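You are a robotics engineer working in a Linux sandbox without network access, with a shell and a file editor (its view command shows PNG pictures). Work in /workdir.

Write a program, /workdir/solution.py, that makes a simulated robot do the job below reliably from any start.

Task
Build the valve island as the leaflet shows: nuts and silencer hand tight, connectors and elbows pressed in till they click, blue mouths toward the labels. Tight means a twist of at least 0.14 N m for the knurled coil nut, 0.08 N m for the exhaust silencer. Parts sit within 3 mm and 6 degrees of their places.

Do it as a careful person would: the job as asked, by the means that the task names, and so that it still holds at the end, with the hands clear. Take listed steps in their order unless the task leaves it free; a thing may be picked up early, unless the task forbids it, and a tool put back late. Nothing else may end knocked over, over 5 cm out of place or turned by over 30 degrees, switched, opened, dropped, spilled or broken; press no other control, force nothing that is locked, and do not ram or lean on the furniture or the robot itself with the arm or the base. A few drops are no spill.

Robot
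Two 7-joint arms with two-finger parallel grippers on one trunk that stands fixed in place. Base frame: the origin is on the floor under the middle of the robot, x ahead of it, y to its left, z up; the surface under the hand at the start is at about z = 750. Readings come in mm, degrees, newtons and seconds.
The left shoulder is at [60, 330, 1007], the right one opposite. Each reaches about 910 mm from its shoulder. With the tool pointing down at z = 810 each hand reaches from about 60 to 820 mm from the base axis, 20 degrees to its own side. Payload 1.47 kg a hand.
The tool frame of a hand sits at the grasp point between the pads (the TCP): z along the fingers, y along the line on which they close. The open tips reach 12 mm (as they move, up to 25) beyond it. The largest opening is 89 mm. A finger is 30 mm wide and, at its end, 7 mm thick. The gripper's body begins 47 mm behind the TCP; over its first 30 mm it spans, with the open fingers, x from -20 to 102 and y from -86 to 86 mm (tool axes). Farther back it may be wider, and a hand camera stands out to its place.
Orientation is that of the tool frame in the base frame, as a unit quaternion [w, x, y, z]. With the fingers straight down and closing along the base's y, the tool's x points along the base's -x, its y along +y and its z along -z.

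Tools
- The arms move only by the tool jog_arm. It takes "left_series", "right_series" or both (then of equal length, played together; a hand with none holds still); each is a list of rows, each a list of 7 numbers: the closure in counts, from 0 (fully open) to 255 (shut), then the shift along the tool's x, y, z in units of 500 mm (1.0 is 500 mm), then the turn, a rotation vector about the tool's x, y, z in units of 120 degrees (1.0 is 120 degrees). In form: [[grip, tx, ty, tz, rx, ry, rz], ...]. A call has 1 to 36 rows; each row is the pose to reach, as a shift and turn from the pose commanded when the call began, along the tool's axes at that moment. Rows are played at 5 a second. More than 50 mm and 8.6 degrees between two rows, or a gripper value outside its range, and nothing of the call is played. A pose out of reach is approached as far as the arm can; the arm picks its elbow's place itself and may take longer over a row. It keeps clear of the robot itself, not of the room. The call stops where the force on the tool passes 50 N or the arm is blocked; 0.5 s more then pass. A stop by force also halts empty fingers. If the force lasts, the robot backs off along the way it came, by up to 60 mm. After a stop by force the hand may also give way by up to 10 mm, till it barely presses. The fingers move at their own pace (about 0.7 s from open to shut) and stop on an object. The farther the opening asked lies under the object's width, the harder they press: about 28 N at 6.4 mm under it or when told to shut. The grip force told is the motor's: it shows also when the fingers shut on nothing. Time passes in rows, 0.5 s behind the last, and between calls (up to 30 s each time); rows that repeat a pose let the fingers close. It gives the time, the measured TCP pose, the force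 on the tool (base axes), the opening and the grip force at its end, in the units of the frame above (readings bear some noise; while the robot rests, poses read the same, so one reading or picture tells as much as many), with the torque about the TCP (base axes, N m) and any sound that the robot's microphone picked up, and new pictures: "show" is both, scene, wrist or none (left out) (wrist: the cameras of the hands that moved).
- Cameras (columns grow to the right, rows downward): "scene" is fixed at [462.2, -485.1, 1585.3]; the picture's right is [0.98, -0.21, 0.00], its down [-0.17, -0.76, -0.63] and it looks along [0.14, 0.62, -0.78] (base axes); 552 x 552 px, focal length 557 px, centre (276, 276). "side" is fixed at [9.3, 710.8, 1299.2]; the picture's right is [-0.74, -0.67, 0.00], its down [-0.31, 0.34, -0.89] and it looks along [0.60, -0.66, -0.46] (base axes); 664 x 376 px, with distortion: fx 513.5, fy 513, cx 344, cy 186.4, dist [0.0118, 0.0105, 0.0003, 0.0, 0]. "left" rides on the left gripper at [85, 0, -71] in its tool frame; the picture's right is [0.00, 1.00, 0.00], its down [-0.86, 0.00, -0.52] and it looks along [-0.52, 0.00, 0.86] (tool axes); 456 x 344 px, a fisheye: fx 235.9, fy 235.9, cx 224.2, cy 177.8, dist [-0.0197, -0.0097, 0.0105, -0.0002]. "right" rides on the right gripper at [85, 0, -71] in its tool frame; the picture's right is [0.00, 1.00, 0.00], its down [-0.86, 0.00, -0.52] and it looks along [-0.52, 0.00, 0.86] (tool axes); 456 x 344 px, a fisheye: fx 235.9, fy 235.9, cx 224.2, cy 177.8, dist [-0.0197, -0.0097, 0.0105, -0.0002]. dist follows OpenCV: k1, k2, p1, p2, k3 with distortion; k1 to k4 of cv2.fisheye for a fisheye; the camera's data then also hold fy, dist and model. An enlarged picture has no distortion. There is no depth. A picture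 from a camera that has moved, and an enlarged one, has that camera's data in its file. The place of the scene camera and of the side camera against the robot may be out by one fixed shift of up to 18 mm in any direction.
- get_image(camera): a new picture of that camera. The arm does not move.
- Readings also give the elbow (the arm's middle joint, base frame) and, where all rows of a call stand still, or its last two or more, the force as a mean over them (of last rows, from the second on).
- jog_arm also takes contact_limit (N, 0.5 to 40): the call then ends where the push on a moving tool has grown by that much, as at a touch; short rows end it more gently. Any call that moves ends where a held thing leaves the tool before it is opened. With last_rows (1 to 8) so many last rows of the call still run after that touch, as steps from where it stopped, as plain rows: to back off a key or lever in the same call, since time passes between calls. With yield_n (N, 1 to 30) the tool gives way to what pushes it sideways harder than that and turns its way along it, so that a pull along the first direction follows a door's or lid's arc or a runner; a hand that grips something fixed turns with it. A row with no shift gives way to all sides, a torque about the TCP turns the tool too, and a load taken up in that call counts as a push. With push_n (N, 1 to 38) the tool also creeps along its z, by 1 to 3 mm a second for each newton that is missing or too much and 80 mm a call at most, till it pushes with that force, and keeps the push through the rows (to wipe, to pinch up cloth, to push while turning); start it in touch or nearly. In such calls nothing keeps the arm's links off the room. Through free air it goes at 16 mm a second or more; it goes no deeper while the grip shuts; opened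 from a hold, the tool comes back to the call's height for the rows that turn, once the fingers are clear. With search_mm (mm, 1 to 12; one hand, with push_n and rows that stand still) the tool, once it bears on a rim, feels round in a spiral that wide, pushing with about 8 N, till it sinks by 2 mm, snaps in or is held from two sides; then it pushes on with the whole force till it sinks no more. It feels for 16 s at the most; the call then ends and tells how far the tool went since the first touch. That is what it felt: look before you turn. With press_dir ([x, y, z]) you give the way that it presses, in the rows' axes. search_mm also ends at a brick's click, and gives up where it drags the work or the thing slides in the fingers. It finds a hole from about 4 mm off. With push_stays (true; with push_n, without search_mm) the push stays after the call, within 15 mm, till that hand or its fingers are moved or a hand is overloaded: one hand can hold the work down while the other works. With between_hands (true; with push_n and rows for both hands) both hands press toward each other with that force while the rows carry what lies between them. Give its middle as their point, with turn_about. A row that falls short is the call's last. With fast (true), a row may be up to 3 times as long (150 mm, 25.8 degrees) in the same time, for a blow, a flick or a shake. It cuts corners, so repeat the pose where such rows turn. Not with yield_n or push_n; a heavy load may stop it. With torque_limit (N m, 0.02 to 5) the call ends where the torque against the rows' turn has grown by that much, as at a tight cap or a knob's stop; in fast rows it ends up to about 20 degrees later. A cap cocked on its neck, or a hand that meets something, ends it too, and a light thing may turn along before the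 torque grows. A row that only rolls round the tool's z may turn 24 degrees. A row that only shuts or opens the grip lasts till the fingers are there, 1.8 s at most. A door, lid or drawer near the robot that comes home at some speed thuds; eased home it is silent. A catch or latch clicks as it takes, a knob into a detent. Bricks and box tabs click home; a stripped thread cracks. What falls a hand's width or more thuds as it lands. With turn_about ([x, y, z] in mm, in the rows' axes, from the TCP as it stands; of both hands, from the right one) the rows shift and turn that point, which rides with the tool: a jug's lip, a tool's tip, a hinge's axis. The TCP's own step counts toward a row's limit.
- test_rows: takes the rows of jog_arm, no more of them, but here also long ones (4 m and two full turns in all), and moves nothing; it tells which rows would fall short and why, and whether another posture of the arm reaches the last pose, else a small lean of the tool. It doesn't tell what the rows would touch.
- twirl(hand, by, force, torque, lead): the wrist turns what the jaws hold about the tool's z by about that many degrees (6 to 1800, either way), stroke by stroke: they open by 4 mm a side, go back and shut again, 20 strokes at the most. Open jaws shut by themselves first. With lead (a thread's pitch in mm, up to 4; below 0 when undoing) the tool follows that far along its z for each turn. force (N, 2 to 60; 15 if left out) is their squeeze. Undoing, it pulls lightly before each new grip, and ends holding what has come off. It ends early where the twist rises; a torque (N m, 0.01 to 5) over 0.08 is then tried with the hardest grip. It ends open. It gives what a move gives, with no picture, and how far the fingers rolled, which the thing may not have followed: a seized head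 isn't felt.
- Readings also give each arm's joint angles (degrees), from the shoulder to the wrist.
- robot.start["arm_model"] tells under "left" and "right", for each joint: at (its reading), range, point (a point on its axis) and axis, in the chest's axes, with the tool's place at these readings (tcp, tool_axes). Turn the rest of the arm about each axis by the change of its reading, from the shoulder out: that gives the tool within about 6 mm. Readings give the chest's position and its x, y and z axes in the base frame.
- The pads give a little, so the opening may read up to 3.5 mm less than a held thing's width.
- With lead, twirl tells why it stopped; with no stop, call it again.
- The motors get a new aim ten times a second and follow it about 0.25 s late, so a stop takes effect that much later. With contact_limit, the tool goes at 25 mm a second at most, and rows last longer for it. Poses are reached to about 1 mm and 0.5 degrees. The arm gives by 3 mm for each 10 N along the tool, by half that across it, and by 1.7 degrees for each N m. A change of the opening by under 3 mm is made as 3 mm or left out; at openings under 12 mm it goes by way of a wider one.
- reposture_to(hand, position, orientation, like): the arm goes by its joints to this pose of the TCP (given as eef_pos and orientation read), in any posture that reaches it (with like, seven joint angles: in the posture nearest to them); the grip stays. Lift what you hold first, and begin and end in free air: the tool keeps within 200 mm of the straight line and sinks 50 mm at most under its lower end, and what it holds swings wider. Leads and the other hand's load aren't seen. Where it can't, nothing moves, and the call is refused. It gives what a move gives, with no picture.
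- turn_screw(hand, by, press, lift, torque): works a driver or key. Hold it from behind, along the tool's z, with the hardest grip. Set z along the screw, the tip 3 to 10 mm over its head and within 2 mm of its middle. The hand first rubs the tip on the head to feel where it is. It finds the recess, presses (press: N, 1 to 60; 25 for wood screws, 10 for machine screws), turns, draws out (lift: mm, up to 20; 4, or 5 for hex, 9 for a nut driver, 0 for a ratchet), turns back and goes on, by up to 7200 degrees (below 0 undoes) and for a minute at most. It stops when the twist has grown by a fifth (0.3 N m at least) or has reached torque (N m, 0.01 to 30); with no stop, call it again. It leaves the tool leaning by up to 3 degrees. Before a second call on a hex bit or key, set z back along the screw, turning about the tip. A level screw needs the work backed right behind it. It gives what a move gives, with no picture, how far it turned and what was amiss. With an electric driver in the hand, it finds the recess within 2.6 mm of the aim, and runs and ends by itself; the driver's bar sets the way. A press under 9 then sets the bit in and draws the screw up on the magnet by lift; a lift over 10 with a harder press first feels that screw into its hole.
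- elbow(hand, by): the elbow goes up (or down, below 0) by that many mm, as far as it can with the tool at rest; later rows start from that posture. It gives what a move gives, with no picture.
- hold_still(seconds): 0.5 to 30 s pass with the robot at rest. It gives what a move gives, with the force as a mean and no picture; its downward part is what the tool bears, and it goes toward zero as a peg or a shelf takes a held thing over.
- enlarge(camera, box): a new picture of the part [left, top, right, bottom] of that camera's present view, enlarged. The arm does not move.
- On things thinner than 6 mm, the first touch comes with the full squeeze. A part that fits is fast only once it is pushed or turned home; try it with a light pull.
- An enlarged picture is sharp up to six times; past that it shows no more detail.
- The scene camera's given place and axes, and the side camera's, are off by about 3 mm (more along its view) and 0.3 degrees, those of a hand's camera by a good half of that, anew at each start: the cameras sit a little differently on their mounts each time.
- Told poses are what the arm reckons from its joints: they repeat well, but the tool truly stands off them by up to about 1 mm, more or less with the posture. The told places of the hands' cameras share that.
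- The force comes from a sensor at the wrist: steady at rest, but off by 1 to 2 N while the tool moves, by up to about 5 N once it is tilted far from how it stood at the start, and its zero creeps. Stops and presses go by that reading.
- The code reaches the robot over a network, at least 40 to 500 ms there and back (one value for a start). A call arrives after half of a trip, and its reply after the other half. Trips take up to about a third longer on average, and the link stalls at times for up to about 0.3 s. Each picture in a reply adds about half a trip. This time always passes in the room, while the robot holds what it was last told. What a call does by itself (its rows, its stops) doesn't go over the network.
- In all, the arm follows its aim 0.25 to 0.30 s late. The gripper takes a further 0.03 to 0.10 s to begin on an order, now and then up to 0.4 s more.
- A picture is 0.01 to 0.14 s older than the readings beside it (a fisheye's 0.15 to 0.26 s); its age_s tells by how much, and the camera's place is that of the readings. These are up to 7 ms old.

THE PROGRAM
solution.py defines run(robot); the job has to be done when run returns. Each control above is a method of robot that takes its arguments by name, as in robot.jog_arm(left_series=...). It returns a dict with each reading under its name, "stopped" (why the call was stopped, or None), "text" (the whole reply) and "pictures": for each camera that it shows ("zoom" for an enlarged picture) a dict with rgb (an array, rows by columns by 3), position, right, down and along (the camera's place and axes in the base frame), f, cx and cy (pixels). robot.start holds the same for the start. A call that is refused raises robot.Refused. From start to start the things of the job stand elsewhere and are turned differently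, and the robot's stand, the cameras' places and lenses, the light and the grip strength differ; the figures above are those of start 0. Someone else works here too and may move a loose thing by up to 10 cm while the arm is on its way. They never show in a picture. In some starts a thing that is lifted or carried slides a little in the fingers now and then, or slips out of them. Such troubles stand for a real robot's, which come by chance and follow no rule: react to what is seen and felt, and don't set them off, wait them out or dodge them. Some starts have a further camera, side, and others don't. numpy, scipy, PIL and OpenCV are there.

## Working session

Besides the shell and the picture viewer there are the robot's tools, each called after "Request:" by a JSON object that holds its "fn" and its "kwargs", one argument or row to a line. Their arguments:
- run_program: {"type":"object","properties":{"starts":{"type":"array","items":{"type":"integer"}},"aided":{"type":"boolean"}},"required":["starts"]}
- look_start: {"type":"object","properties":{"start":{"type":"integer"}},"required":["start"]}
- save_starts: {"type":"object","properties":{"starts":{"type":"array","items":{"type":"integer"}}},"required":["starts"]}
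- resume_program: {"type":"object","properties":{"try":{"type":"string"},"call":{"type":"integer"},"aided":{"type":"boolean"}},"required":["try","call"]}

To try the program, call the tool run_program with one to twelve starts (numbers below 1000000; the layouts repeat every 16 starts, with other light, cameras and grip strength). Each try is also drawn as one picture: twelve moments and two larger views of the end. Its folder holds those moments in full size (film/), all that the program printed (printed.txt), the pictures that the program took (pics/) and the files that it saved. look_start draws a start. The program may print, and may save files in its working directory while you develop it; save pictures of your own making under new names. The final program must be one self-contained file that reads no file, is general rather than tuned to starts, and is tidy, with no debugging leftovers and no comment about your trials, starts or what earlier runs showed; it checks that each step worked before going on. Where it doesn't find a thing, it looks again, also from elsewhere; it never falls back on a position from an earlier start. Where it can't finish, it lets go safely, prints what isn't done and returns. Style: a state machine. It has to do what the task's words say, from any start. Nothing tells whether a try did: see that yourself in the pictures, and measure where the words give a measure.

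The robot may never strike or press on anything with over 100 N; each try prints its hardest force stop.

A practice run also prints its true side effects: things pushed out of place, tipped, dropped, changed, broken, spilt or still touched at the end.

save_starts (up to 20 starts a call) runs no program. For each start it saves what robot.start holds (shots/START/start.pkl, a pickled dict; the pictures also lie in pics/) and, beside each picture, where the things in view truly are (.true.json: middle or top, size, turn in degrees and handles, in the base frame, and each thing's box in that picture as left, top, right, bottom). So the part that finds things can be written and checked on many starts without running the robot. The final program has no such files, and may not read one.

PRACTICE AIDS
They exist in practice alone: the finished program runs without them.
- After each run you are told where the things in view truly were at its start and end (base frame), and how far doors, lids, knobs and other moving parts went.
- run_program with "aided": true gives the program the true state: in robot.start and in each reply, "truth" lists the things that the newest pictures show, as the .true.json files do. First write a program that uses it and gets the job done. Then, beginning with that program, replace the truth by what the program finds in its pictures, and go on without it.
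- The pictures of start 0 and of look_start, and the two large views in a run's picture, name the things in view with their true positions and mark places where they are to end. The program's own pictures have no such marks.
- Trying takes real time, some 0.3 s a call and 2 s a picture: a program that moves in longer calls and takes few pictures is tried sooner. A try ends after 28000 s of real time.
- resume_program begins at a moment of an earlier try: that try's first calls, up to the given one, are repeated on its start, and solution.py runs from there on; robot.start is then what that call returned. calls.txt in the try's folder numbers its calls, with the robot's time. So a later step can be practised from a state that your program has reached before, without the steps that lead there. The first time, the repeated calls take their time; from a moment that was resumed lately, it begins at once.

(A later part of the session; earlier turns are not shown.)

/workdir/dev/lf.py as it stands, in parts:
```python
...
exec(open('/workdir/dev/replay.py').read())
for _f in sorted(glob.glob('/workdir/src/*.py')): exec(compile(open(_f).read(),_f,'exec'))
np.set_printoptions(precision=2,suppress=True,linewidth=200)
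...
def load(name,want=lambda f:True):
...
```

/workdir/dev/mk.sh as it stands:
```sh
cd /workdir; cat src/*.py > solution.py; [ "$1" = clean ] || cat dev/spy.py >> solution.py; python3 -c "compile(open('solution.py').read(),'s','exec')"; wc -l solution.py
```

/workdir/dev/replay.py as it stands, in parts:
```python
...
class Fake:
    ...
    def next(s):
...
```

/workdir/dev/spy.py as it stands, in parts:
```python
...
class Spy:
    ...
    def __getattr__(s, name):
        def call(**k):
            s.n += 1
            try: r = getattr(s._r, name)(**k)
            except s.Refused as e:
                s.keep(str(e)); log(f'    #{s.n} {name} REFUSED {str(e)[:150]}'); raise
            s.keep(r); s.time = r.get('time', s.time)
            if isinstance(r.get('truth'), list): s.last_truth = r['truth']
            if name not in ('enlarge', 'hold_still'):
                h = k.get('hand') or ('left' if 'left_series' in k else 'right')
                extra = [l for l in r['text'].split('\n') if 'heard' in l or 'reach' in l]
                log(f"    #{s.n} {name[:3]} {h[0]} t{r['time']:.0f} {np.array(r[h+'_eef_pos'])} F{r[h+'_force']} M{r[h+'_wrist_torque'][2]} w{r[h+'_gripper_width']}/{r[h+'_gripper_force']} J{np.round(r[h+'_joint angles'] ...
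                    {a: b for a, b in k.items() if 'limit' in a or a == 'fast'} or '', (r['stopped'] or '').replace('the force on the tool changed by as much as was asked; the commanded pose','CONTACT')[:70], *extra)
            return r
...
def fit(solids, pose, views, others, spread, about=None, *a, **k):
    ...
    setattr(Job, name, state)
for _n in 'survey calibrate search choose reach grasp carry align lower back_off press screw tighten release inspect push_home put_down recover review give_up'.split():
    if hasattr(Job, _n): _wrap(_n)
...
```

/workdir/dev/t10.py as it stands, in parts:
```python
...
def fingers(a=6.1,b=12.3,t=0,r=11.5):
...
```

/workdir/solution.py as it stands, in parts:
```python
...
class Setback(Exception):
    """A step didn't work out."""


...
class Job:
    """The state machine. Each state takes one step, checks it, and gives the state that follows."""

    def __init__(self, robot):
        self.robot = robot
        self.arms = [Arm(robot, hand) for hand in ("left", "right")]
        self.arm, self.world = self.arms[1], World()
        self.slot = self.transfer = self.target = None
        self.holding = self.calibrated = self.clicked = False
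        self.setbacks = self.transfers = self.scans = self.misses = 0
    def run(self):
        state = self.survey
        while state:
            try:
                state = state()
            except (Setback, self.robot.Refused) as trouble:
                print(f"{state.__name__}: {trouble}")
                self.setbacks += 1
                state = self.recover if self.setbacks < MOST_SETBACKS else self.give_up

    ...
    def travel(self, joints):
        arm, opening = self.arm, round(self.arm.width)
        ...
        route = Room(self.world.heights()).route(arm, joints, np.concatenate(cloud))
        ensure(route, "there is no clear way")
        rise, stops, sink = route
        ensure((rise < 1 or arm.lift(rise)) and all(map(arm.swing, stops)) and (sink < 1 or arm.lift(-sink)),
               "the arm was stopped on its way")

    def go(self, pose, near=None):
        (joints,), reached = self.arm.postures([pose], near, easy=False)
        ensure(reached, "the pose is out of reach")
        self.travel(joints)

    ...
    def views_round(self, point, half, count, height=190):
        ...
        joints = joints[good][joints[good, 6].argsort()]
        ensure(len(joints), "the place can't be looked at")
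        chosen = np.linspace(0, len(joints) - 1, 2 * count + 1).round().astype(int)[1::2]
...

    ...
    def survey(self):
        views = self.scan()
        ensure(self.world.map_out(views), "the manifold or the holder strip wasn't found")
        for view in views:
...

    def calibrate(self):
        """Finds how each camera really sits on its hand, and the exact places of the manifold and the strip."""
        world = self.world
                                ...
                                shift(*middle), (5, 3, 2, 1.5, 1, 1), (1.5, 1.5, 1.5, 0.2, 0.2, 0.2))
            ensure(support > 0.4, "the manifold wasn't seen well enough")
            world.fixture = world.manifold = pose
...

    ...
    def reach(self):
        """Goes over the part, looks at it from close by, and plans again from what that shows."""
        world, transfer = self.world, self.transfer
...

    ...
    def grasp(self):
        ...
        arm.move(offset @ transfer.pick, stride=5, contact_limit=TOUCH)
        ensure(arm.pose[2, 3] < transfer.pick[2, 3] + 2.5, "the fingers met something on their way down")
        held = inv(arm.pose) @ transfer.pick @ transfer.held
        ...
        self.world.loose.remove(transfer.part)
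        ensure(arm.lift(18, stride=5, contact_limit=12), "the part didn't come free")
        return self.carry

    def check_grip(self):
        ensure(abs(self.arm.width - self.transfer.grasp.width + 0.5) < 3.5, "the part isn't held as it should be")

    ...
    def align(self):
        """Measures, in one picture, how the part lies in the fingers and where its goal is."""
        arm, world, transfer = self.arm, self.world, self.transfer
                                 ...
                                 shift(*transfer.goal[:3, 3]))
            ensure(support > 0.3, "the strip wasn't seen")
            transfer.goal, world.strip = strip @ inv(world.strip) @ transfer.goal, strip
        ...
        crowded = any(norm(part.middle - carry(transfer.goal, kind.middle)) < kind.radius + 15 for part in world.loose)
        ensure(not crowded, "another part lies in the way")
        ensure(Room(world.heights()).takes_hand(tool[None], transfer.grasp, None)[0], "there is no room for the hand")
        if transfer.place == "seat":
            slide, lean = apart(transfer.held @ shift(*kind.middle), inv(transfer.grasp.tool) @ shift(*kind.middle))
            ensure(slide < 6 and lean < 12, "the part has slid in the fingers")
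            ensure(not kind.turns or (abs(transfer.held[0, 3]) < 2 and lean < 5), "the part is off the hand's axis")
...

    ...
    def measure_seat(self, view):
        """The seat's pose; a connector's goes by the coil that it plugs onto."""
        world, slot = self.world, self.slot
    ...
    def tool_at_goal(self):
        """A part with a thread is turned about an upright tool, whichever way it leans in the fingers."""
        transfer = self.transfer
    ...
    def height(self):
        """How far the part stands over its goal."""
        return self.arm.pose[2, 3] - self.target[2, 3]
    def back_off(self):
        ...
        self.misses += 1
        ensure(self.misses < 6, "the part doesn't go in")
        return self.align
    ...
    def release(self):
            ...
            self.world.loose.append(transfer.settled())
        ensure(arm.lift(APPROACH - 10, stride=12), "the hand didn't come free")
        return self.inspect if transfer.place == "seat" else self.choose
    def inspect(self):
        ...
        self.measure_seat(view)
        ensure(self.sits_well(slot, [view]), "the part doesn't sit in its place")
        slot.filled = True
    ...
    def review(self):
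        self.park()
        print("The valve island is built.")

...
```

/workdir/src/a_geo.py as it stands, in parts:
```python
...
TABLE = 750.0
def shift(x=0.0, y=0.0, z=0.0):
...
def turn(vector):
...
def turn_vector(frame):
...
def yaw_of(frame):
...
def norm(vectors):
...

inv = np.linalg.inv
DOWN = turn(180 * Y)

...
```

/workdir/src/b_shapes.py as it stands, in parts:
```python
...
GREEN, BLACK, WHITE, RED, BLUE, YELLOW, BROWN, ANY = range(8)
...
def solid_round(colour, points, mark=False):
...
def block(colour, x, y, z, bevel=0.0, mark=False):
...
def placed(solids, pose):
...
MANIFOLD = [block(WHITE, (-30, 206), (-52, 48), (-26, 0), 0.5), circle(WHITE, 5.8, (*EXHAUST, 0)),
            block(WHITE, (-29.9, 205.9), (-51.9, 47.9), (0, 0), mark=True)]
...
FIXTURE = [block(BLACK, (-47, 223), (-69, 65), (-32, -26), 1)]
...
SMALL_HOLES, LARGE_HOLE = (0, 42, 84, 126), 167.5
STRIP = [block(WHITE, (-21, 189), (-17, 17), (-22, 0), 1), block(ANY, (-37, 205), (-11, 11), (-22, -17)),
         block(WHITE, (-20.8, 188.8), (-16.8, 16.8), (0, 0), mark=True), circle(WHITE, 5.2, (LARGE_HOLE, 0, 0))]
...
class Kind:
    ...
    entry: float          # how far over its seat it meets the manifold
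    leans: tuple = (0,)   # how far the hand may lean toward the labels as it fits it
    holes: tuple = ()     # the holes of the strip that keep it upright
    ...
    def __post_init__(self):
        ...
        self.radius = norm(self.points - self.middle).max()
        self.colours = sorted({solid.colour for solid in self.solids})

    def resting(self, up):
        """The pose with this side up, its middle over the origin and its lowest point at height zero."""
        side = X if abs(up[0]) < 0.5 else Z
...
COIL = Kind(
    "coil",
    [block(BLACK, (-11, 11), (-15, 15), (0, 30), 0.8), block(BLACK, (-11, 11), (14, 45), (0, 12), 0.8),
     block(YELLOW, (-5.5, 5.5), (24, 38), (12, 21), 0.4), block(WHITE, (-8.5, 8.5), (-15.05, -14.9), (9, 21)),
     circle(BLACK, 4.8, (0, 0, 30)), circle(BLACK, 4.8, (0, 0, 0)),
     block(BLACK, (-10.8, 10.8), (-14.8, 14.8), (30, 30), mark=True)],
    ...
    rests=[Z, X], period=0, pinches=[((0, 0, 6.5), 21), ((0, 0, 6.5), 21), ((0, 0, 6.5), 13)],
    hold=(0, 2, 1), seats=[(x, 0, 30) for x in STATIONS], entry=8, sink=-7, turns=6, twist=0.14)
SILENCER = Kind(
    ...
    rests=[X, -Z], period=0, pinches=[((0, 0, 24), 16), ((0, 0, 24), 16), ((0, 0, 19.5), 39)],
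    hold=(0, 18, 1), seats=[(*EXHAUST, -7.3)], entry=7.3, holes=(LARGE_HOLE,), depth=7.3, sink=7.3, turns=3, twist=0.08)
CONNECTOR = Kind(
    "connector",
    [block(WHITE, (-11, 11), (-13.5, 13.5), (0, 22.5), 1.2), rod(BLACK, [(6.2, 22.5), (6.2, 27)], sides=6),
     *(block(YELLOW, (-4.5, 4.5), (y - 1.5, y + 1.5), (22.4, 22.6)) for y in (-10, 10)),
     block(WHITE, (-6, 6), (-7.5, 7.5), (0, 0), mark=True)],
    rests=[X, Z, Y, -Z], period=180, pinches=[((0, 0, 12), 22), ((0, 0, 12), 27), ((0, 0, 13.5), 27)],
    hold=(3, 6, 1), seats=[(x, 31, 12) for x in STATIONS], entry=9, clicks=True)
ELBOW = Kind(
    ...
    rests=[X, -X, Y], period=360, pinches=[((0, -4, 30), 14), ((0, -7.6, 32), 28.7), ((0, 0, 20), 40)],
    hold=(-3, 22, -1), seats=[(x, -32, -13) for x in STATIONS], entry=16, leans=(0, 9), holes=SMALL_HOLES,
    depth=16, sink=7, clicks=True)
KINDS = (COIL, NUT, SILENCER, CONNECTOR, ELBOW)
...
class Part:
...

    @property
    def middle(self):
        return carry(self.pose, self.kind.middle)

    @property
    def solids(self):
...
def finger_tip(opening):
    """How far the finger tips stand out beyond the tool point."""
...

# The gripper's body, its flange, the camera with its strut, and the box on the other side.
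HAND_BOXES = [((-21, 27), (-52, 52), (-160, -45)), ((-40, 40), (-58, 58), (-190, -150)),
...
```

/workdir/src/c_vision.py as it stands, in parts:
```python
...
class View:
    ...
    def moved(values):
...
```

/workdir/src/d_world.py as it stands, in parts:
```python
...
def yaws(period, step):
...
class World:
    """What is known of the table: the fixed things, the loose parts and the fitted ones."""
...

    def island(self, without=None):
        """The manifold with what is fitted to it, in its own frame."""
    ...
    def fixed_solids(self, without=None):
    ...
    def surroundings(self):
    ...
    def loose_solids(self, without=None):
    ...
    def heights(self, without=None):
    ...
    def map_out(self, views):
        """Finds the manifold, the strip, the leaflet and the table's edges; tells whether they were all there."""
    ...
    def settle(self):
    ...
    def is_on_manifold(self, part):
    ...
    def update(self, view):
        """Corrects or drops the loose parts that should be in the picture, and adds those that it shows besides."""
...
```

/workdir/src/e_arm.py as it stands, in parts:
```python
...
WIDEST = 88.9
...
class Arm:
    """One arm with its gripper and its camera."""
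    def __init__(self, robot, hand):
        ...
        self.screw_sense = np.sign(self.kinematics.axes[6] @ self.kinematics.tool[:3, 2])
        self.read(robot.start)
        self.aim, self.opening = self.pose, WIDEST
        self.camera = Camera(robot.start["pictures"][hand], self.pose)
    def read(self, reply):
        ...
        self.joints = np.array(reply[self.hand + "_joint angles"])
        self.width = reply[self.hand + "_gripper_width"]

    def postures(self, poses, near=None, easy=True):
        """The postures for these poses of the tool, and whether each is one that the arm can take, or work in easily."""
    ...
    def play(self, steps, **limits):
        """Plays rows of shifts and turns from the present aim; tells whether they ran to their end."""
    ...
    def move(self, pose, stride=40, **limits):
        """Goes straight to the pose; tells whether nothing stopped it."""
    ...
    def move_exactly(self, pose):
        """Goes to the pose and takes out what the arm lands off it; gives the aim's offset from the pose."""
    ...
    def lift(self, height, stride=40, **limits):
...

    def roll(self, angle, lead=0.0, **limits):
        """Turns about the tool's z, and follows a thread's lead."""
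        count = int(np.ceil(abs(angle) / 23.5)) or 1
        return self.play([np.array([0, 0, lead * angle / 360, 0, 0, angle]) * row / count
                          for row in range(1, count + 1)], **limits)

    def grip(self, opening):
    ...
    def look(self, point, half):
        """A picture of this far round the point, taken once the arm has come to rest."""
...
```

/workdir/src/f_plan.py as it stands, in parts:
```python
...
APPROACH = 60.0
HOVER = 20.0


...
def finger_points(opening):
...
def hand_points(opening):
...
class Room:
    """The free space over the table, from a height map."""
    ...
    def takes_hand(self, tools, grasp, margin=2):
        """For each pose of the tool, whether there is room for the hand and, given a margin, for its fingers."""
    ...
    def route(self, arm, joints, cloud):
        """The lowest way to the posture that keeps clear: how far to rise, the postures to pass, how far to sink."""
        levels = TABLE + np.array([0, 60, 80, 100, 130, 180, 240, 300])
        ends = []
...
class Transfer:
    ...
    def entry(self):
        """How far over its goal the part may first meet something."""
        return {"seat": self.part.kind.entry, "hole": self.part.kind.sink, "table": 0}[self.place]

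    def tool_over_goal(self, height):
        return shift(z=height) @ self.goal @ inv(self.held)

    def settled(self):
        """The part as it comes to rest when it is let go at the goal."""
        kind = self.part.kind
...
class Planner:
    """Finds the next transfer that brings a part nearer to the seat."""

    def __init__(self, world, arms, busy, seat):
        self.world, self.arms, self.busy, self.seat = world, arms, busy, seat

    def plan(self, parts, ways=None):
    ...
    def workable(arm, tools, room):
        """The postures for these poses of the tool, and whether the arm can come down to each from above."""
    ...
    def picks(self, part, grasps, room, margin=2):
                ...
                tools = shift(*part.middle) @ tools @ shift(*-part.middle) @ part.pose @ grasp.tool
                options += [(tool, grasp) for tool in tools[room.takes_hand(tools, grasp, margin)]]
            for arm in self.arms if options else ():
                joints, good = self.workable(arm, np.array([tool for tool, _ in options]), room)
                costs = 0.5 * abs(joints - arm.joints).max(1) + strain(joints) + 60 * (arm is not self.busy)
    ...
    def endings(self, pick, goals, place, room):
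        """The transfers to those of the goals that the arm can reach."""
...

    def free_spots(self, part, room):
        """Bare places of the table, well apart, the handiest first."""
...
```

View /workdir/tmp/m.png

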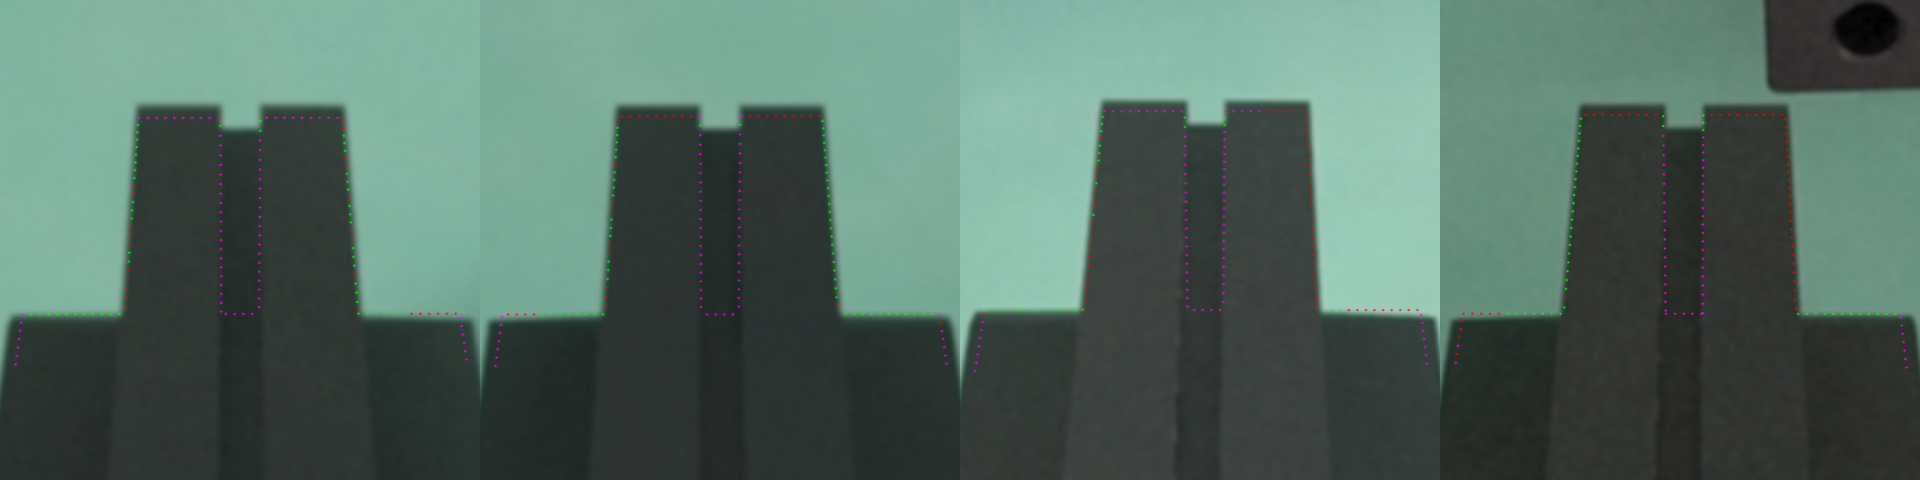

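```bash
cd /workdir; cat > dev/ed.py <<'E'
def sub(f,a,b):
    f='/workdir/src/'+f+'.py' if '/' not in f else f
    s=open(f).read(); assert s.count(a)==1,(f,a,s.count(a)); open(f,'w').write(s.replace(a,b))
def between(f,a,z,b):
    f='/workdir/src/'+f+'.py' if '/' not in f else f
    s=open(f).read(); assert s.count(a)==1,(f,a,s.count(a)); i=s.index(a); j=s.index(z,i) if z else len(s); open(f,'w').write(s[:i]+b+s[j:])
E
python3 - <<'E'
exec(open('/workdir/dev/ed.py').read())
sub('b_shapes','''# The gripper's body, its flange''','''# The shut fingers' ends as their camera sees them: the plates, the ribs, and the part that isn't looked at.
SHUT_FINGERS = placed([block(BLACK, (-15, 14), (-6.15, 6.15), (-25, 0.1)), block(BLACK, (-8, 8), (-12.8, 12.8), (-25, -11.7)),
                       block(ANY, (-60, 16), (-40, 40), (-60, -24))], shift(z=finger_tip(0)))

# The gripper's body, its flange''')
sub('b_shapes','''    leans: tuple = (0,) ''','''    bite: float = 0.0     # how far over its seat its thread or its catch begins to resist
    leans: tuple = (0,) ''')
sub('b_shapes','entry=8, sink=-7,','entry=8, bite=6.3, sink=-7,')
sub('b_shapes','''entry=7.3, holes=(LARGE_HOLE,), depth=7.3, sink=7.3, turns=3, twist=0.08)''','''entry=7.3, bite=3.6, holes=(LARGE_HOLE,), depth=7.3, sink=7.3,
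    turns=3, twist=0.08)''')
sub('b_shapes','entry=9, clicks=True','entry=9, bite=6, clicks=True')
sub('b_shapes','''entry=16, leans=(0, 9), holes=SMALL_HOLES,
    depth=16,''','''entry=16, bite=2, leans=(0, 9),
    holes=SMALL_HOLES, depth=16,''')
sub('e_arm','''        self.width = reply[self.hand + "_gripper_width"]
''','''        self.width = reply[self.hand + "_gripper_width"]
        self.clicks += "snap" in reply.get("text", "")
''')
sub('e_arm','''        self.read(robot.start)
''','''        self.clicks = 0
        self.read(robot.start)
''')
sub('f_plan','levels = TABLE + np.array([0, 60, 80, 100, 130, 180, 240, 300])','levels = TABLE + np.array([50, 65, 80, 100, 130, 180, 240, 300])')
sub('f_plan','''        """How far over its goal the part may first meet something."""
        return {"seat": self.part.kind.entry, "hole": self.part.kind.sink, "table": 0}[self.place]
''','''        """How far over its goal the part may first meet something."""
        return {"seat": self.part.kind.entry, "hole": self.part.kind.sink, "table": 0}[self.place]

    @property
    def hover(self):
        """The height over its goal from which the part is aimed; over the table it clears what may lie there."""
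        return self.entry + (50 if self.place == "table" else 20)
''')
sub('f_plan','HOVER = 20.0\n','')
sub('f_plan','''    def __init__(self, world, arms, busy, seat):
        self.world, self.arms, self.busy, self.seat = world, arms, busy, seat
''','''    def __init__(self, world, arms, busy, seat, failed):
        self.world, self.arms, self.busy, self.seat, self.failed = world, arms, busy, seat, failed
''')
sub('f_plan','''                options += [(tool, grasp) for tool in tools[room.takes_hand(tools, grasp, margin)]]
''','''                options += [(tool, grasp) for tool in tools[room.takes_hand(tools, grasp, margin)]
                            if not any(is_near(tool, other, 5, 12) for other in self.failed)]
''')
sub('f_plan','''    def free_spots(self, part, room):''','''    def to_table(self, transfer):
        """A new ending for a part in the hand: a free spot, with the same side up as when it was taken."""
        room, part = Room(self.world.heights()), transfer.part
        pick = replace(transfer, held=inv(transfer.grasp.tool), joints=transfer.arm.joints)
        for spot in self.free_spots(part, room):
            goals = [shift(*spot + 3 * Z) @ yaw @ part.kind.resting(part.up) for yaw in yaws(360, 30)]
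            transfers = self.endings(pick, goals, "table", room)
            if transfers:
                return min(transfers, key=lambda transfer: transfer.cost)
        return None

    def free_spots(self, part, room):''')
sub('a_geo','''inv = np.linalg.inv
''','''def is_near(first, second, distance, angle):
    way = inv(first) @ second
    return norm(way[:3, 3]) < distance and norm(turn_vector(way)) < angle


inv = np.linalg.inv
''')
E
cat > src/g_job.py <<'E'


# ------------------------------------------------------------------------------------------ the job

SURVEY = ((376, 1110, 0, 330), (511, 1090, 15, 560), (652, 1077, 30, 790))  # tool x, z and lean; the x looked at
PARKED = (-25, -42, 0, 144, 0, 78)
TOUCH, PRESS = 5.0, 28.0
STROKE = 300.0
RETRY_OFFSETS = ((0, 0), (0, 0), (1.2, 0), (-1.2, 0), (0, 1.2), (0, -1.2))
MOST_SETBACKS, MOST_TRANSFERS = 9, 20   # for one part


class Setback(Exception):
    """A step didn't work out."""


def ensure(condition, trouble):
    if not condition:
        raise Setback(trouble)


class Job:
    """The state machine. Each state takes one step, checks it, and gives the state that follows."""

    def __init__(self, robot):
        self.robot = robot
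        self.arms = [Arm(robot, hand) for hand in ("left", "right")]
        self.arm, self.world = self.arms[1], World()
        self.slot = self.transfer = self.target = None
        self.holding = self.calibrated = False
        self.setbacks = self.transfers = self.scans = self.misses = self.retakes = 0
        self.failed_picks = []

    def run(self):
        state = self.survey
        while state:
            try:
                state = state()
            except (Setback, self.robot.Refused) as trouble:
                print(f"{state.__name__}: {trouble}")
                self.setbacks += 1
                state = self.recover if self.setbacks < MOST_SETBACKS + 5 else None
        missing = [slot.kind.name for slot in self.world.slots if not slot.filled]
        print("Not fitted: " + ", ".join(missing) if missing else "The valve island is built.")

    # Getting about

    def use(self, arm):
        if arm is not self.arm:
            self.park()
            self.arm = arm

    def park(self):
        self.travel(np.r_[PARKED, np.clip(self.arm.joints[6], -160, 160)])

    def travel(self, joints):
        arm, opening = self.arm, round(self.arm.width)
        cloud = [hand_points(opening), finger_points(opening)]
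        if self.holding:
            cloud.append(carry(self.transfer.held, self.transfer.part.kind.points))
        route = Room(self.world.heights()).route(arm, joints, np.concatenate(cloud))
        ensure(route, "there is no clear way")
        rise, stops, sink = route
        ensure((rise < 1 or arm.lift(rise)) and all(map(arm.swing, stops)) and (sink < 1 or arm.lift(-sink)),
               "the arm was stopped on its way")

    def go(self, pose, near=None):
        (joints,), reached = self.arm.postures([pose], near, easy=False)
        ensure(reached, "the pose is out of reach")
        self.travel(joints)

    def go_high(self, x, z, lean):
        """Goes high over the table, in each scan a little elsewhere."""
        aside = (265, 335, 195)[self.scans % 3]
        self.go(shift(x, aside * self.arm.side, z) @ turn(-lean * Y) @ turn(180 * Z) @ DOWN)

    def scan(self):
        """Pictures of the whole table from above."""
        views = []
        for arm in sorted(self.arms, key=lambda arm: arm is not self.arm):
            self.use(arm)
            for x, z, lean, ahead in SURVEY:
                self.go_high(x, z, lean)
                if arm.opening < WIDEST:
                    arm.grip(WIDEST)
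                views += [arm.look((ahead, y * arm.side, TABLE), 170) for y in (130, 400)]
        self.scans += 1
        return views

    def views_round(self, point, half, count, height=190):
        """Pictures of the point from as nearly above as the arm gets, with the hand turned to as many sides."""
        arm, room = self.arm, Room(self.world.heights())
        homeward = (450 * X + 250 * arm.side * Y - point) * (1, 1, 0)
        for share in (0, 0.15, 0.3, 0.5, 0.75, 1):
            poses = [shift(*point + share * homeward) @ yaw @ DOWN @ shift(-35, 0, -height) for yaw in yaws(360, 20)]
            joints, good = Planner.workable(arm, np.array(poses), room)
            if good.sum() > 3 * count:
                break
        joints = joints[good][joints[good, 6].argsort()]
        ensure(len(joints), "the place can't be looked at")
        chosen = np.linspace(0, len(joints) - 1, 2 * count + 1).round().astype(int)[1::2]
        views = []
        for posture in joints[chosen[::1 if arm.joints[6] < 0 else -1]]:
            self.travel(posture)
            views.append(arm.look(point, half))
        return views

    def use_nearest(self, point):
        self.use(min(self.arms, key=lambda arm: norm(arm.kinematics.points[0] - point) - 60 * (arm is self.arm)))

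    def look_round(self, point, half=160, count=2):
        self.use_nearest(point)
        self.arm.grip(WIDEST)
        views = self.views_round(point, half, count, 220)
        for view in views:
            self.world.update(view)
        return views

    def planner(self):
        return Planner(self.world, self.arms, self.arm, self.world.manifold @ self.slot.seat, self.failed_picks)

    # Finding things

    def survey(self):
        views = self.scan()
        ensure(self.world.map_out(views), "the manifold or the holder strip wasn't found")
        for view in views:
            self.world.update(view)
        return self.calibrate

    def calibrate(self):
        """Finds how each camera really sits on its hand, and the exact places of the manifold and the strip."""
        world = self.world
        for arm in sorted(self.arms, key=lambda arm: arm is not self.arm):
            self.use(arm)
            self.calibrate_on_manifold()
            self.calibrate_on_fingers()
        middle = carry(world.strip, 84 * X)
        self.use_nearest(middle)
        views = self.views_round(middle, 120, 1, height=150)
        world.strip = max((fit(STRIP, pose, views, world.loose_solids(), (3, 3, 0.5, 0, 0, 2), shift(*middle), (6, 4, 2, 1.5, 1))
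                           for pose in (world.strip, world.strip @ shift(168) @ turn(180 * Z))), key=lambda found: found[1])[0]
        world.update(views[0])
        world.settle()
        self.calibrated = True
        return self.choose

    def calibrate_on_manifold(self):
        world = self.world
        views = self.views_round(world.middle, 135, 3)
        pose, support = fit(MANIFOLD + FIXTURE, world.manifold, views, world.loose_solids(), (3, 3, 0.5, 0, 0, 1),
                            shift(*world.middle), (5, 3, 2, 1.5, 1, 1), (1.5, 1.5, 1.5, 0.2, 0.2, 0.2))
        ensure(support > 0.4, "the manifold wasn't seen well enough")
        world.fixture = world.manifold = pose
        for view in views:
            world.update(view)

    def calibrate_on_fingers(self):
        arm = self.arm
        self.go_high(*SURVEY[-1][:3])
        arm.grip(0)
        view = arm.look(carry(arm.pose, 15 * Z), 30)
        arm.grip(WIDEST)
        view.gripper = []
        seen, support = fit(SHUT_FINGERS, view.tool, [view], [], (0.8, 0.8, 0.4, 0, 0, 0), view.tool, (3, 2, 1, 1))
        ensure(support > 0.4, "the fingers weren't seen well enough")
        arm.camera.correction = inv(seen) @ view.tool @ arm.camera.correction

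    def search(self):
        for view in self.scan():
            self.world.update(view)
        self.look_round(self.world.middle, count=3)
        return self.choose

    def choose(self):
        world = self.world
        slot = next((slot for slot in world.slots if not slot.filled), None)
        if slot is None:
            return self.review
        if slot is not self.slot:
            self.slot, self.transfers, self.setbacks, self.failed_picks = slot, 0, 0, []
        self.transfers += 1
        if self.transfers > MOST_TRANSFERS:
            return self.withdraw
        planner = self.planner()
        strays = [part for part in world.loose if world.is_on_manifold(part)]
        self.transfer = (planner.plan([part for part in strays if part.kind is slot.kind], (planner.advance,))
                         or planner.plan(strays, (planner.clear_away,))
                         or planner.plan([part for part in world.loose if part.kind is slot.kind]))
        if self.transfer:
            return self.reach
        self.transfers += 2
        self.failed_picks = []
        return self.search

    # Taking a part

    def reach(self):
        """Goes over the part, looks at it from close by, and plans again from what that shows."""
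        world, transfer = self.world, self.transfer
        self.use(transfer.arm)
        arm, sought = self.arm, transfer.part
        arm.grip(transfer.grasp.opening)
        self.go(shift(z=APPROACH) @ transfer.pick, transfer.joints)
        world.loose.remove(sought)
        world.update(arm.look(sought.middle, 65))
        found = [part for part in world.loose if part.kind is sought.kind and norm(part.middle - sought.middle) < 20]
        if not found:
            self.look_round(sought.middle)
            return self.choose
        planner = self.planner()
        self.transfer = planner.plan(found, None if sought.kind is self.slot.kind else (planner.clear_away,))
        if not self.transfer:
            return self.choose
        if (self.transfer.arm is arm and is_near(self.transfer.pick, transfer.pick, 15, 25)
                and abs(self.transfer.joints - arm.joints).max() < 60):
            return self.grasp
        self.transfers += 1
        return self.reach if self.transfers < MOST_TRANSFERS else self.withdraw

    def grasp(self):
        arm, transfer = self.arm, self.transfer
        arm.opening = transfer.grasp.opening
        self.failed_picks.append(transfer.pick)
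        offset = arm.move_exactly(shift(z=APPROACH - 15) @ transfer.pick)
        arm.move(offset @ transfer.pick, stride=5, contact_limit=TOUCH)
        ensure(arm.pose[2, 3] < transfer.pick[2, 3] + 2.5, "the fingers met something on their way down")
        arm.grip(0)
        self.check_grip()
        held = inv(arm.pose) @ transfer.pick @ transfer.held
        transfer.held = shift(*(held - transfer.held)[:3, 3] * (1, 0, 1)) @ transfer.held
        ensure(arm.lift(18, stride=5, contact_limit=12), "the part didn't come free")
        self.failed_picks.pop()
        self.world.loose.remove(transfer.part)
        self.holding = True
        return self.carry

    def check_grip(self):
        ensure(abs(self.arm.width - self.transfer.grasp.width + 0.5) < 3.5, "the part isn't held as it should be")

    def carry(self):
        transfer = self.transfer
        self.check_grip()
        self.go(transfer.tool_over_goal(transfer.hover), transfer.goal_joints)
        self.check_grip()
        self.misses = self.retakes = self.arm.clicks = 0
        return self.align

    # Putting it in place

    def align(self):
        """Measures, in one picture, how the part lies in the fingers and where its goal is."""
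        arm, world, transfer = self.arm, self.world, self.transfer
        kind = transfer.part.kind
        view = arm.look(carry(arm.pose @ transfer.held, kind.middle) - transfer.hover / 2 * Z, 60)
        self.check_grip()
        if transfer.place != "table":
            self.measure_hold(view)
        view.gripper += placed(kind.shroud, arm.pose @ transfer.held)
        if transfer.place == "seat":
            seat = self.measure_seat(view)
            transfer.goal = shift(*seat[:3, 3]) @ turn(yaw_of(transfer.goal) * Z) if kind.turns else seat
        elif transfer.place == "hole":
            strip, support = fit(STRIP, world.strip, [view], world.loose_solids(), (1.5, 1.5, 0.3, 0, 0, 0.5),
                                 shift(*transfer.goal[:3, 3]))
            ensure(support > 0.3, "the strip wasn't seen")
            transfer.goal, world.strip = strip @ inv(world.strip) @ transfer.goal, strip
        world.update(view)
        ensure(all(norm(part.middle - carry(transfer.goal, kind.middle)) > kind.radius + 15 for part in world.loose),
               "another part lies in the way")
        ensure(Room(world.heights()).takes_hand(self.tool_at_goal()[None], transfer.grasp, None)[0],
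               "there is no room for the hand")
        return self.lower

    def measure_hold(self, view):
        """The part lies as it was taken, but for a small level error, unless a slid part fits the picture better."""
        transfer = self.transfer
        kind, others = transfer.part.kind, self.world.fixed_solids() + self.world.loose_solids()
        pads = view.tool @ shift(z=finger_tip(transfer.grasp.width) - 8)
        level = pads @ turn(np.degrees(np.arcsin(transfer.pick[2, 0])) * -Y)
        expected = view.tool @ transfer.held
        pose, support = fit(kind.solids, expected, [view], others, (1, 0.3, 0.2, 0, 0, 0.5), level, (2.5, 1.5, 1))
        if support < 0.8:
            slides = [pads @ shift(x) @ turn(pitch * Y) @ inv(pads) @ expected
                      for x, pitch in ((0, 0), (-6, 0), (6, 0), (0, -15), (0, 15))]
            slid, better = max((fit(kind.solids, slide, [view], others, (3, 0.3, 3, 0, 6, 0.5), pads, (4, 4, 2.5, 1.5, 1))
                                for slide in slides), key=lambda found: found[1])
            if better > support + 0.12:
                pose, support = slid, better
        ensure(support > 0.4, "the part wasn't seen in the fingers")
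        transfer.held = inv(view.tool) @ pose
        planned = inv(transfer.grasp.tool) @ shift(*kind.middle)
        threaded = transfer.place == "seat" and kind.turns
        ensure(is_near(transfer.held @ shift(*kind.middle), planned, 7, 4 if threaded else 12)
               and (not threaded or abs(transfer.held[0, 3]) < 2), "the part has slid in the fingers")

    def measure_seat(self, view):
        """The seat's pose; a connector's goes by the coil that it plugs onto."""
        world, slot = self.world, self.slot
        others = world.surroundings() + world.loose_solids()
        about = shift(*(world.manifold @ slot.seat)[:3, 3])
        pose, support = fit(world.island(slot), world.manifold, [view], others, (1.5, 1.5, 0.4, 0, 0, 0.4), about)
        ensure(support > 0.3, "the manifold wasn't seen")
        world.manifold = pose
        if slot.kind is not CONNECTOR:
            return pose @ slot.seat
        coil = next(other for other in world.slots if other.kind is COIL and other.seat[0, 3] == slot.seat[0, 3])
        base = fit(COIL.solids, pose @ coil.seat, [view], world.fixed_solids(coil), (0.5, 0.5, 0, 0, 0, 1.5))[0]
        return base @ inv(coil.seat) @ slot.seat

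    def tool_at_goal(self):
        """A part with a thread is turned about an upright tool, whichever way it leans in the fingers."""
        transfer = self.transfer
        if transfer.place != "seat" or not transfer.part.kind.turns:
            return transfer.tool_over_goal(0)
        tool = transfer.goal @ transfer.grasp.tool
        return shift(*(transfer.goal - tool @ transfer.held)[:3, 3]) @ tool

    def lower(self):
        """Lowers the part till it touches; the height tells whether it has gone in or stands on a rim."""
        arm, transfer = self.arm, self.transfer
        kind = transfer.part.kind
        self.target = shift(*RETRY_OFFSETS[self.misses]) @ self.tool_at_goal()
        offset = arm.move_exactly(shift(z=transfer.entry + (15 if transfer.place == "table" else 5)) @ self.target)
        beyond = {"seat": 1.5, "hole": 0, "table": 5}[transfer.place]
        arm.move(offset @ shift(z=-beyond) @ self.target, stride=1.3, contact_limit=TOUCH if kind.turns else 2 * TOUCH)
        self.check_grip()
        if transfer.place == "table":
            return self.release
        if self.height() > 2.5 + kind.bite * (transfer.place == "seat"):
            return self.back_off
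        return self.fasten() if transfer.place == "seat" else self.release

    def fasten(self):
        kind = self.slot.kind
        return self.press if kind.clicks else self.screw if kind.turns else self.release

    def height(self):
        """How far the part stands over its goal."""
        return self.arm.pose[2, 3] - self.target[2, 3]

    def back_off(self):
        arm, transfer = self.arm, self.transfer
        if not arm.move(shift(z=transfer.hover - self.height()) @ arm.pose, stride=5, contact_limit=2 * TOUCH):
            return self.release
        self.misses += 1
        ensure(self.misses < len(RETRY_OFFSETS), "the part doesn't go in")
        return self.align

    def press(self):
        """Presses the part in till it clicks."""
        arm = self.arm
        for force in (PRESS, PRESS + 10):
            arm.lift(-self.height() - 18, stride=1.0, contact_limit=force)
            arm.move(arm.pose)
            if arm.clicks:
                return self.release
        return self.back_off

    def screw(self):
        """Turns the part down stroke by stroke, till it has twice borne more than its twist."""
        arm, kind = self.arm, self.slot.kind
        self.holding = False
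        strokes, borne = round(kind.turns * 360 / STROKE), 0
        for stroke in range(strokes + 9):
            fast = stroke > strokes + 3
            if not arm.roll(min(self.wrist_room(), STROKE), lead=1, fast=fast, torque_limit=1.15 * kind.twist):
                borne += 1
                if borne == 2:
                    return self.release
                arm.roll(min(self.wrist_room(), 180))
            self.regrip()
        raise Setback("the thread doesn't get tight")

    def wrist_room(self):
        return 165 - self.arm.joints[6] * self.arm.screw_sense

    def regrip(self):
        """Lets go, turns back, and takes the part again on the seat's axis."""
        arm, transfer = self.arm, self.transfer
        arm.grip(transfer.grasp.opening)
        arm.roll(self.wrist_room() - STROKE)
        upright = turn(yaw_of(arm.aim @ inv(transfer.grasp.tool)) * Z)
        arm.move(shift(*transfer.goal[:3, 3] + 1.3 * Z) @ upright @ transfer.grasp.tool)
        arm.grip(0)
        self.check_grip()

    def release(self):
        arm, transfer = self.arm, self.transfer
        arm.grip(transfer.grasp.opening)
        self.holding = False
        if transfer.place != "seat":
            self.world.loose.append(transfer.settled())
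        self.target = arm.aim
        ensure(arm.lift(APPROACH - 10, stride=12), "the hand didn't come free")
        return self.inspect if transfer.place == "seat" else self.choose

    def inspect(self):
        slot = self.slot
        view = self.arm.look(carry(self.world.manifold @ slot.seat, slot.kind.middle), 60)
        self.measure_seat(view)
        ensure(self.sits_well(slot, [view]), "the part doesn't sit in its place")
        slot.filled = True
        return self.choose

    def sits_well(self, slot, views):
        seat = self.world.manifold @ slot.seat
        pose, support = fit(slot.kind.solids, seat, views, self.world.fixed_solids(slot) + self.world.loose_solids(),
                            (0.3, 0.3, 2, 0.5, 0.5, 3 * bool(slot.kind.period)))
        return support > 0.35 and is_near(seat, pose, 2.8, 6)

    # Setbacks and the end

    def recover(self):
        """Empties the hand, takes it up, and looks for what may have moved."""
        arm, transfer = self.arm, self.transfer
        if self.holding and arm.width > 4:
            return self.put_down
        self.holding = False
        if transfer and arm.opening < transfer.grasp.opening:
            arm.grip(transfer.grasp.opening)
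        if arm.pose[2, 3] < TABLE + 130:
            arm.move(shift(z=TABLE + 140 - arm.pose[2, 3]) @ arm.pose, stride=5, contact_limit=PRESS)
        if self.setbacks >= MOST_SETBACKS:
            return self.withdraw
        return self.search if self.calibrated else self.survey

    def put_down(self):
        """Takes a part that can't be fitted as it is held back to the table; failing that, sets it down on the spot."""
        arm = self.arm
        transfer = self.setbacks < MOST_SETBACKS + 2 and self.planner().to_table(self.transfer)
        if transfer:
            transfer.grasp = replace(transfer.grasp, width=arm.width + 0.5)
            self.transfer = transfer
            return self.carry
        arm.lift(TABLE + 25 - arm.pose[2, 3], stride=5, contact_limit=TOUCH)
        self.holding = False
        return self.recover

    def review(self):
        """Looks the whole island over once more."""
        world = self.world
        views = self.look_round(world.middle + 20 * Z, 130)
        world.manifold = fit(world.island(), world.manifold, views, world.surroundings(), (1.5, 1.5, 0.4, 0, 0, 0.4),
                             shift(*world.middle))[0]
        for slot in world.slots:
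            slot.filled = self.sits_well(slot, views)
        return self.withdraw

    def withdraw(self):
        self.park()


def run(robot):
    Job(robot).run()
E
python3 - <<'E'
exec(open('/workdir/dev/ed.py').read())
sub('b_shapes','''        self.colours = sorted({solid.colour for solid in self.solids})
''','''        self.colours = sorted({solid.colour for solid in self.solids})
        self.shroud = [solid_round(ANY, solid.points + 2 * np.sign(solid.points - solid.middle))
                       for solid in self.solids if not solid.mark]
''')
sub('d_world','''    def island(self, without=None):''','''    @property
    def middle(self):
        return carry(self.manifold, 88 * X)

    def island(self, without=None):''')
sub('e_arm','''    def roll(self, angle, lead=0.0, **limits):
        """Turns about the tool's z, and follows a thread's lead."""
        count = int(np.ceil(abs(angle) / 23.5)) or 1
        return self.play([np.array([0, 0, lead * angle / 360, 0, 0, angle]) * row / count
                          for row in range(1, count + 1)], **limits)''','''    def roll(self, angle, lead=0.0, fast=False, **limits):
        """Turns about the tool's z, and follows a thread's lead."""
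        count = int(np.ceil(abs(angle) / (25.5 if fast else 23.5))) or 1
        return self.play([np.array([0, 0, lead * angle / 360, 0, 0, angle]) * row / count
                          for row in range(1, count + 1)], fast=fast, **limits)''')
s=open('dev/spy.py').read()
s=s.replace("put_down recover review give_up","put_down recover review withdraw").replace("if 'limit' in a or a == 'fast'}","if ('limit' in a or a == 'fast') and b}")
open('dev/spy.py','w').write(s)
E
sh dev/mk.sh; python3 - <<'E'
exec(open('/workdir/dev/lf.py').read())
T=turn(180*Z)@turn(30*Y)@DOWN
L=T@turn(np.degrees(np.arcsin(T[2,0]))*-Y); print(T[:3,0],L[:3,0])
T=turn(-60*Y)@DOWN
L=T@turn(np.degrees(np.arcsin(T[2,0]))*-Y); print(T[:3,0],L[:3,0])
ims=[];R=[]
for s in (2,4,5,7,8):
  for f in load(f'030_start{s}',lambda f:f['who']=='calibrate' and len(f['views'])==1)[1::2]:
    v=f['views'][0]; v.gripper=[]
    p,sup=fit(SHUT_FINGERS,v.tool,[v],[],(.8,.8,.4,0,0,0),v.tool,(3,2,1,1)); R.append((inv(v.tool)@p)[:3,3]); print(R[-1],sup)
print(np.mean(R,0))
E
```

```text
1702 solution.py
[ 0.87 -0.    0.5 ] [ 1. -0. -0.]
[-0.5   0.   -0.87] [-1.  0.  0.]
[ 0.64  0.38 -0.22] 0.8746992349624634
[ 0.4   0.63 -0.15] 0.8882004618644714
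[ 0.59 -0.06 -0.36] 0.8921190500259399
[ 0.14 -0.03 -0.33] 0.9203001260757446
[ 0.52  0.1  -0.38] 0.9150725603103638
[ 0.09 -0.13 -0.01] 0.8993128538131714
[-0.38  0.33 -0.56] 0.905128538608551
[ 0.35  0.02 -0.34] 0.9039716124534607
[ 0.82 -0.96 -0.43] 0.9031752347946167
[ 0.92 -0.14 -0.09] 0.8973530530929565
[ 0.41  0.01 -0.29]
```

```bash
cd /workdir; python3 - <<'E'
exec(open('/workdir/dev/ed.py').read())
sub('b_shapes','(-6.15, 6.15), (-25, 0.1)), block(BLACK, (-8, 8), (-12.8, 12.8), (-25, -11.7))','(-6.25, 6.25), (-25, 0.3)), block(BLACK, (-8, 8), (-13, 13), (-25, -11.5))')
sub('g_job','(0.8, 0.8, 0.4, 0, 0, 0), view.tool','(0.8, 0.8, 0, 0, 0, 0), view.tool')
exec(open('/workdir/dev/lf.py').read())
R=[]
for s in (2,4,5,7,8):
  for f in load(f'030_start{s}',lambda f:f['who']=='calibrate' and len(f['views'])==1)[1::2]:
    v=f['views'][0]; v.gripper=[]
    p,sup=fit(SHUT_FINGERS,v.tool,[v],[],(.8,.8,0,0,0,0),v.tool,(3,2,1,1)); R.append((inv(v.tool)@p)[:3,3]); print(R[-1],round(sup,2),end='')
print(np.mean(R,0))
E
sh dev/mk.sh
```

```text
[0.28 0.38 0.  ] 0.88[0.08 0.63 0.  ] 0.88[ 0.08 -0.06 -0.  ] 0.9[-0.32 -0.04  0.  ] 0.92[ 0.04  0.09 -0.  ] 0.92[-0.11 -0.14  0.  ] 0.9[-1.05  0.33  0.  ] 0.92[-0.12  0.02  0.  ] 0.89[ 0.31 -0.96 -0.  ] 0.9[ 0.65 -0.13 -0.  ] 0.89[-0.02  0.01 -0.  ]
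1702 solution.py
```

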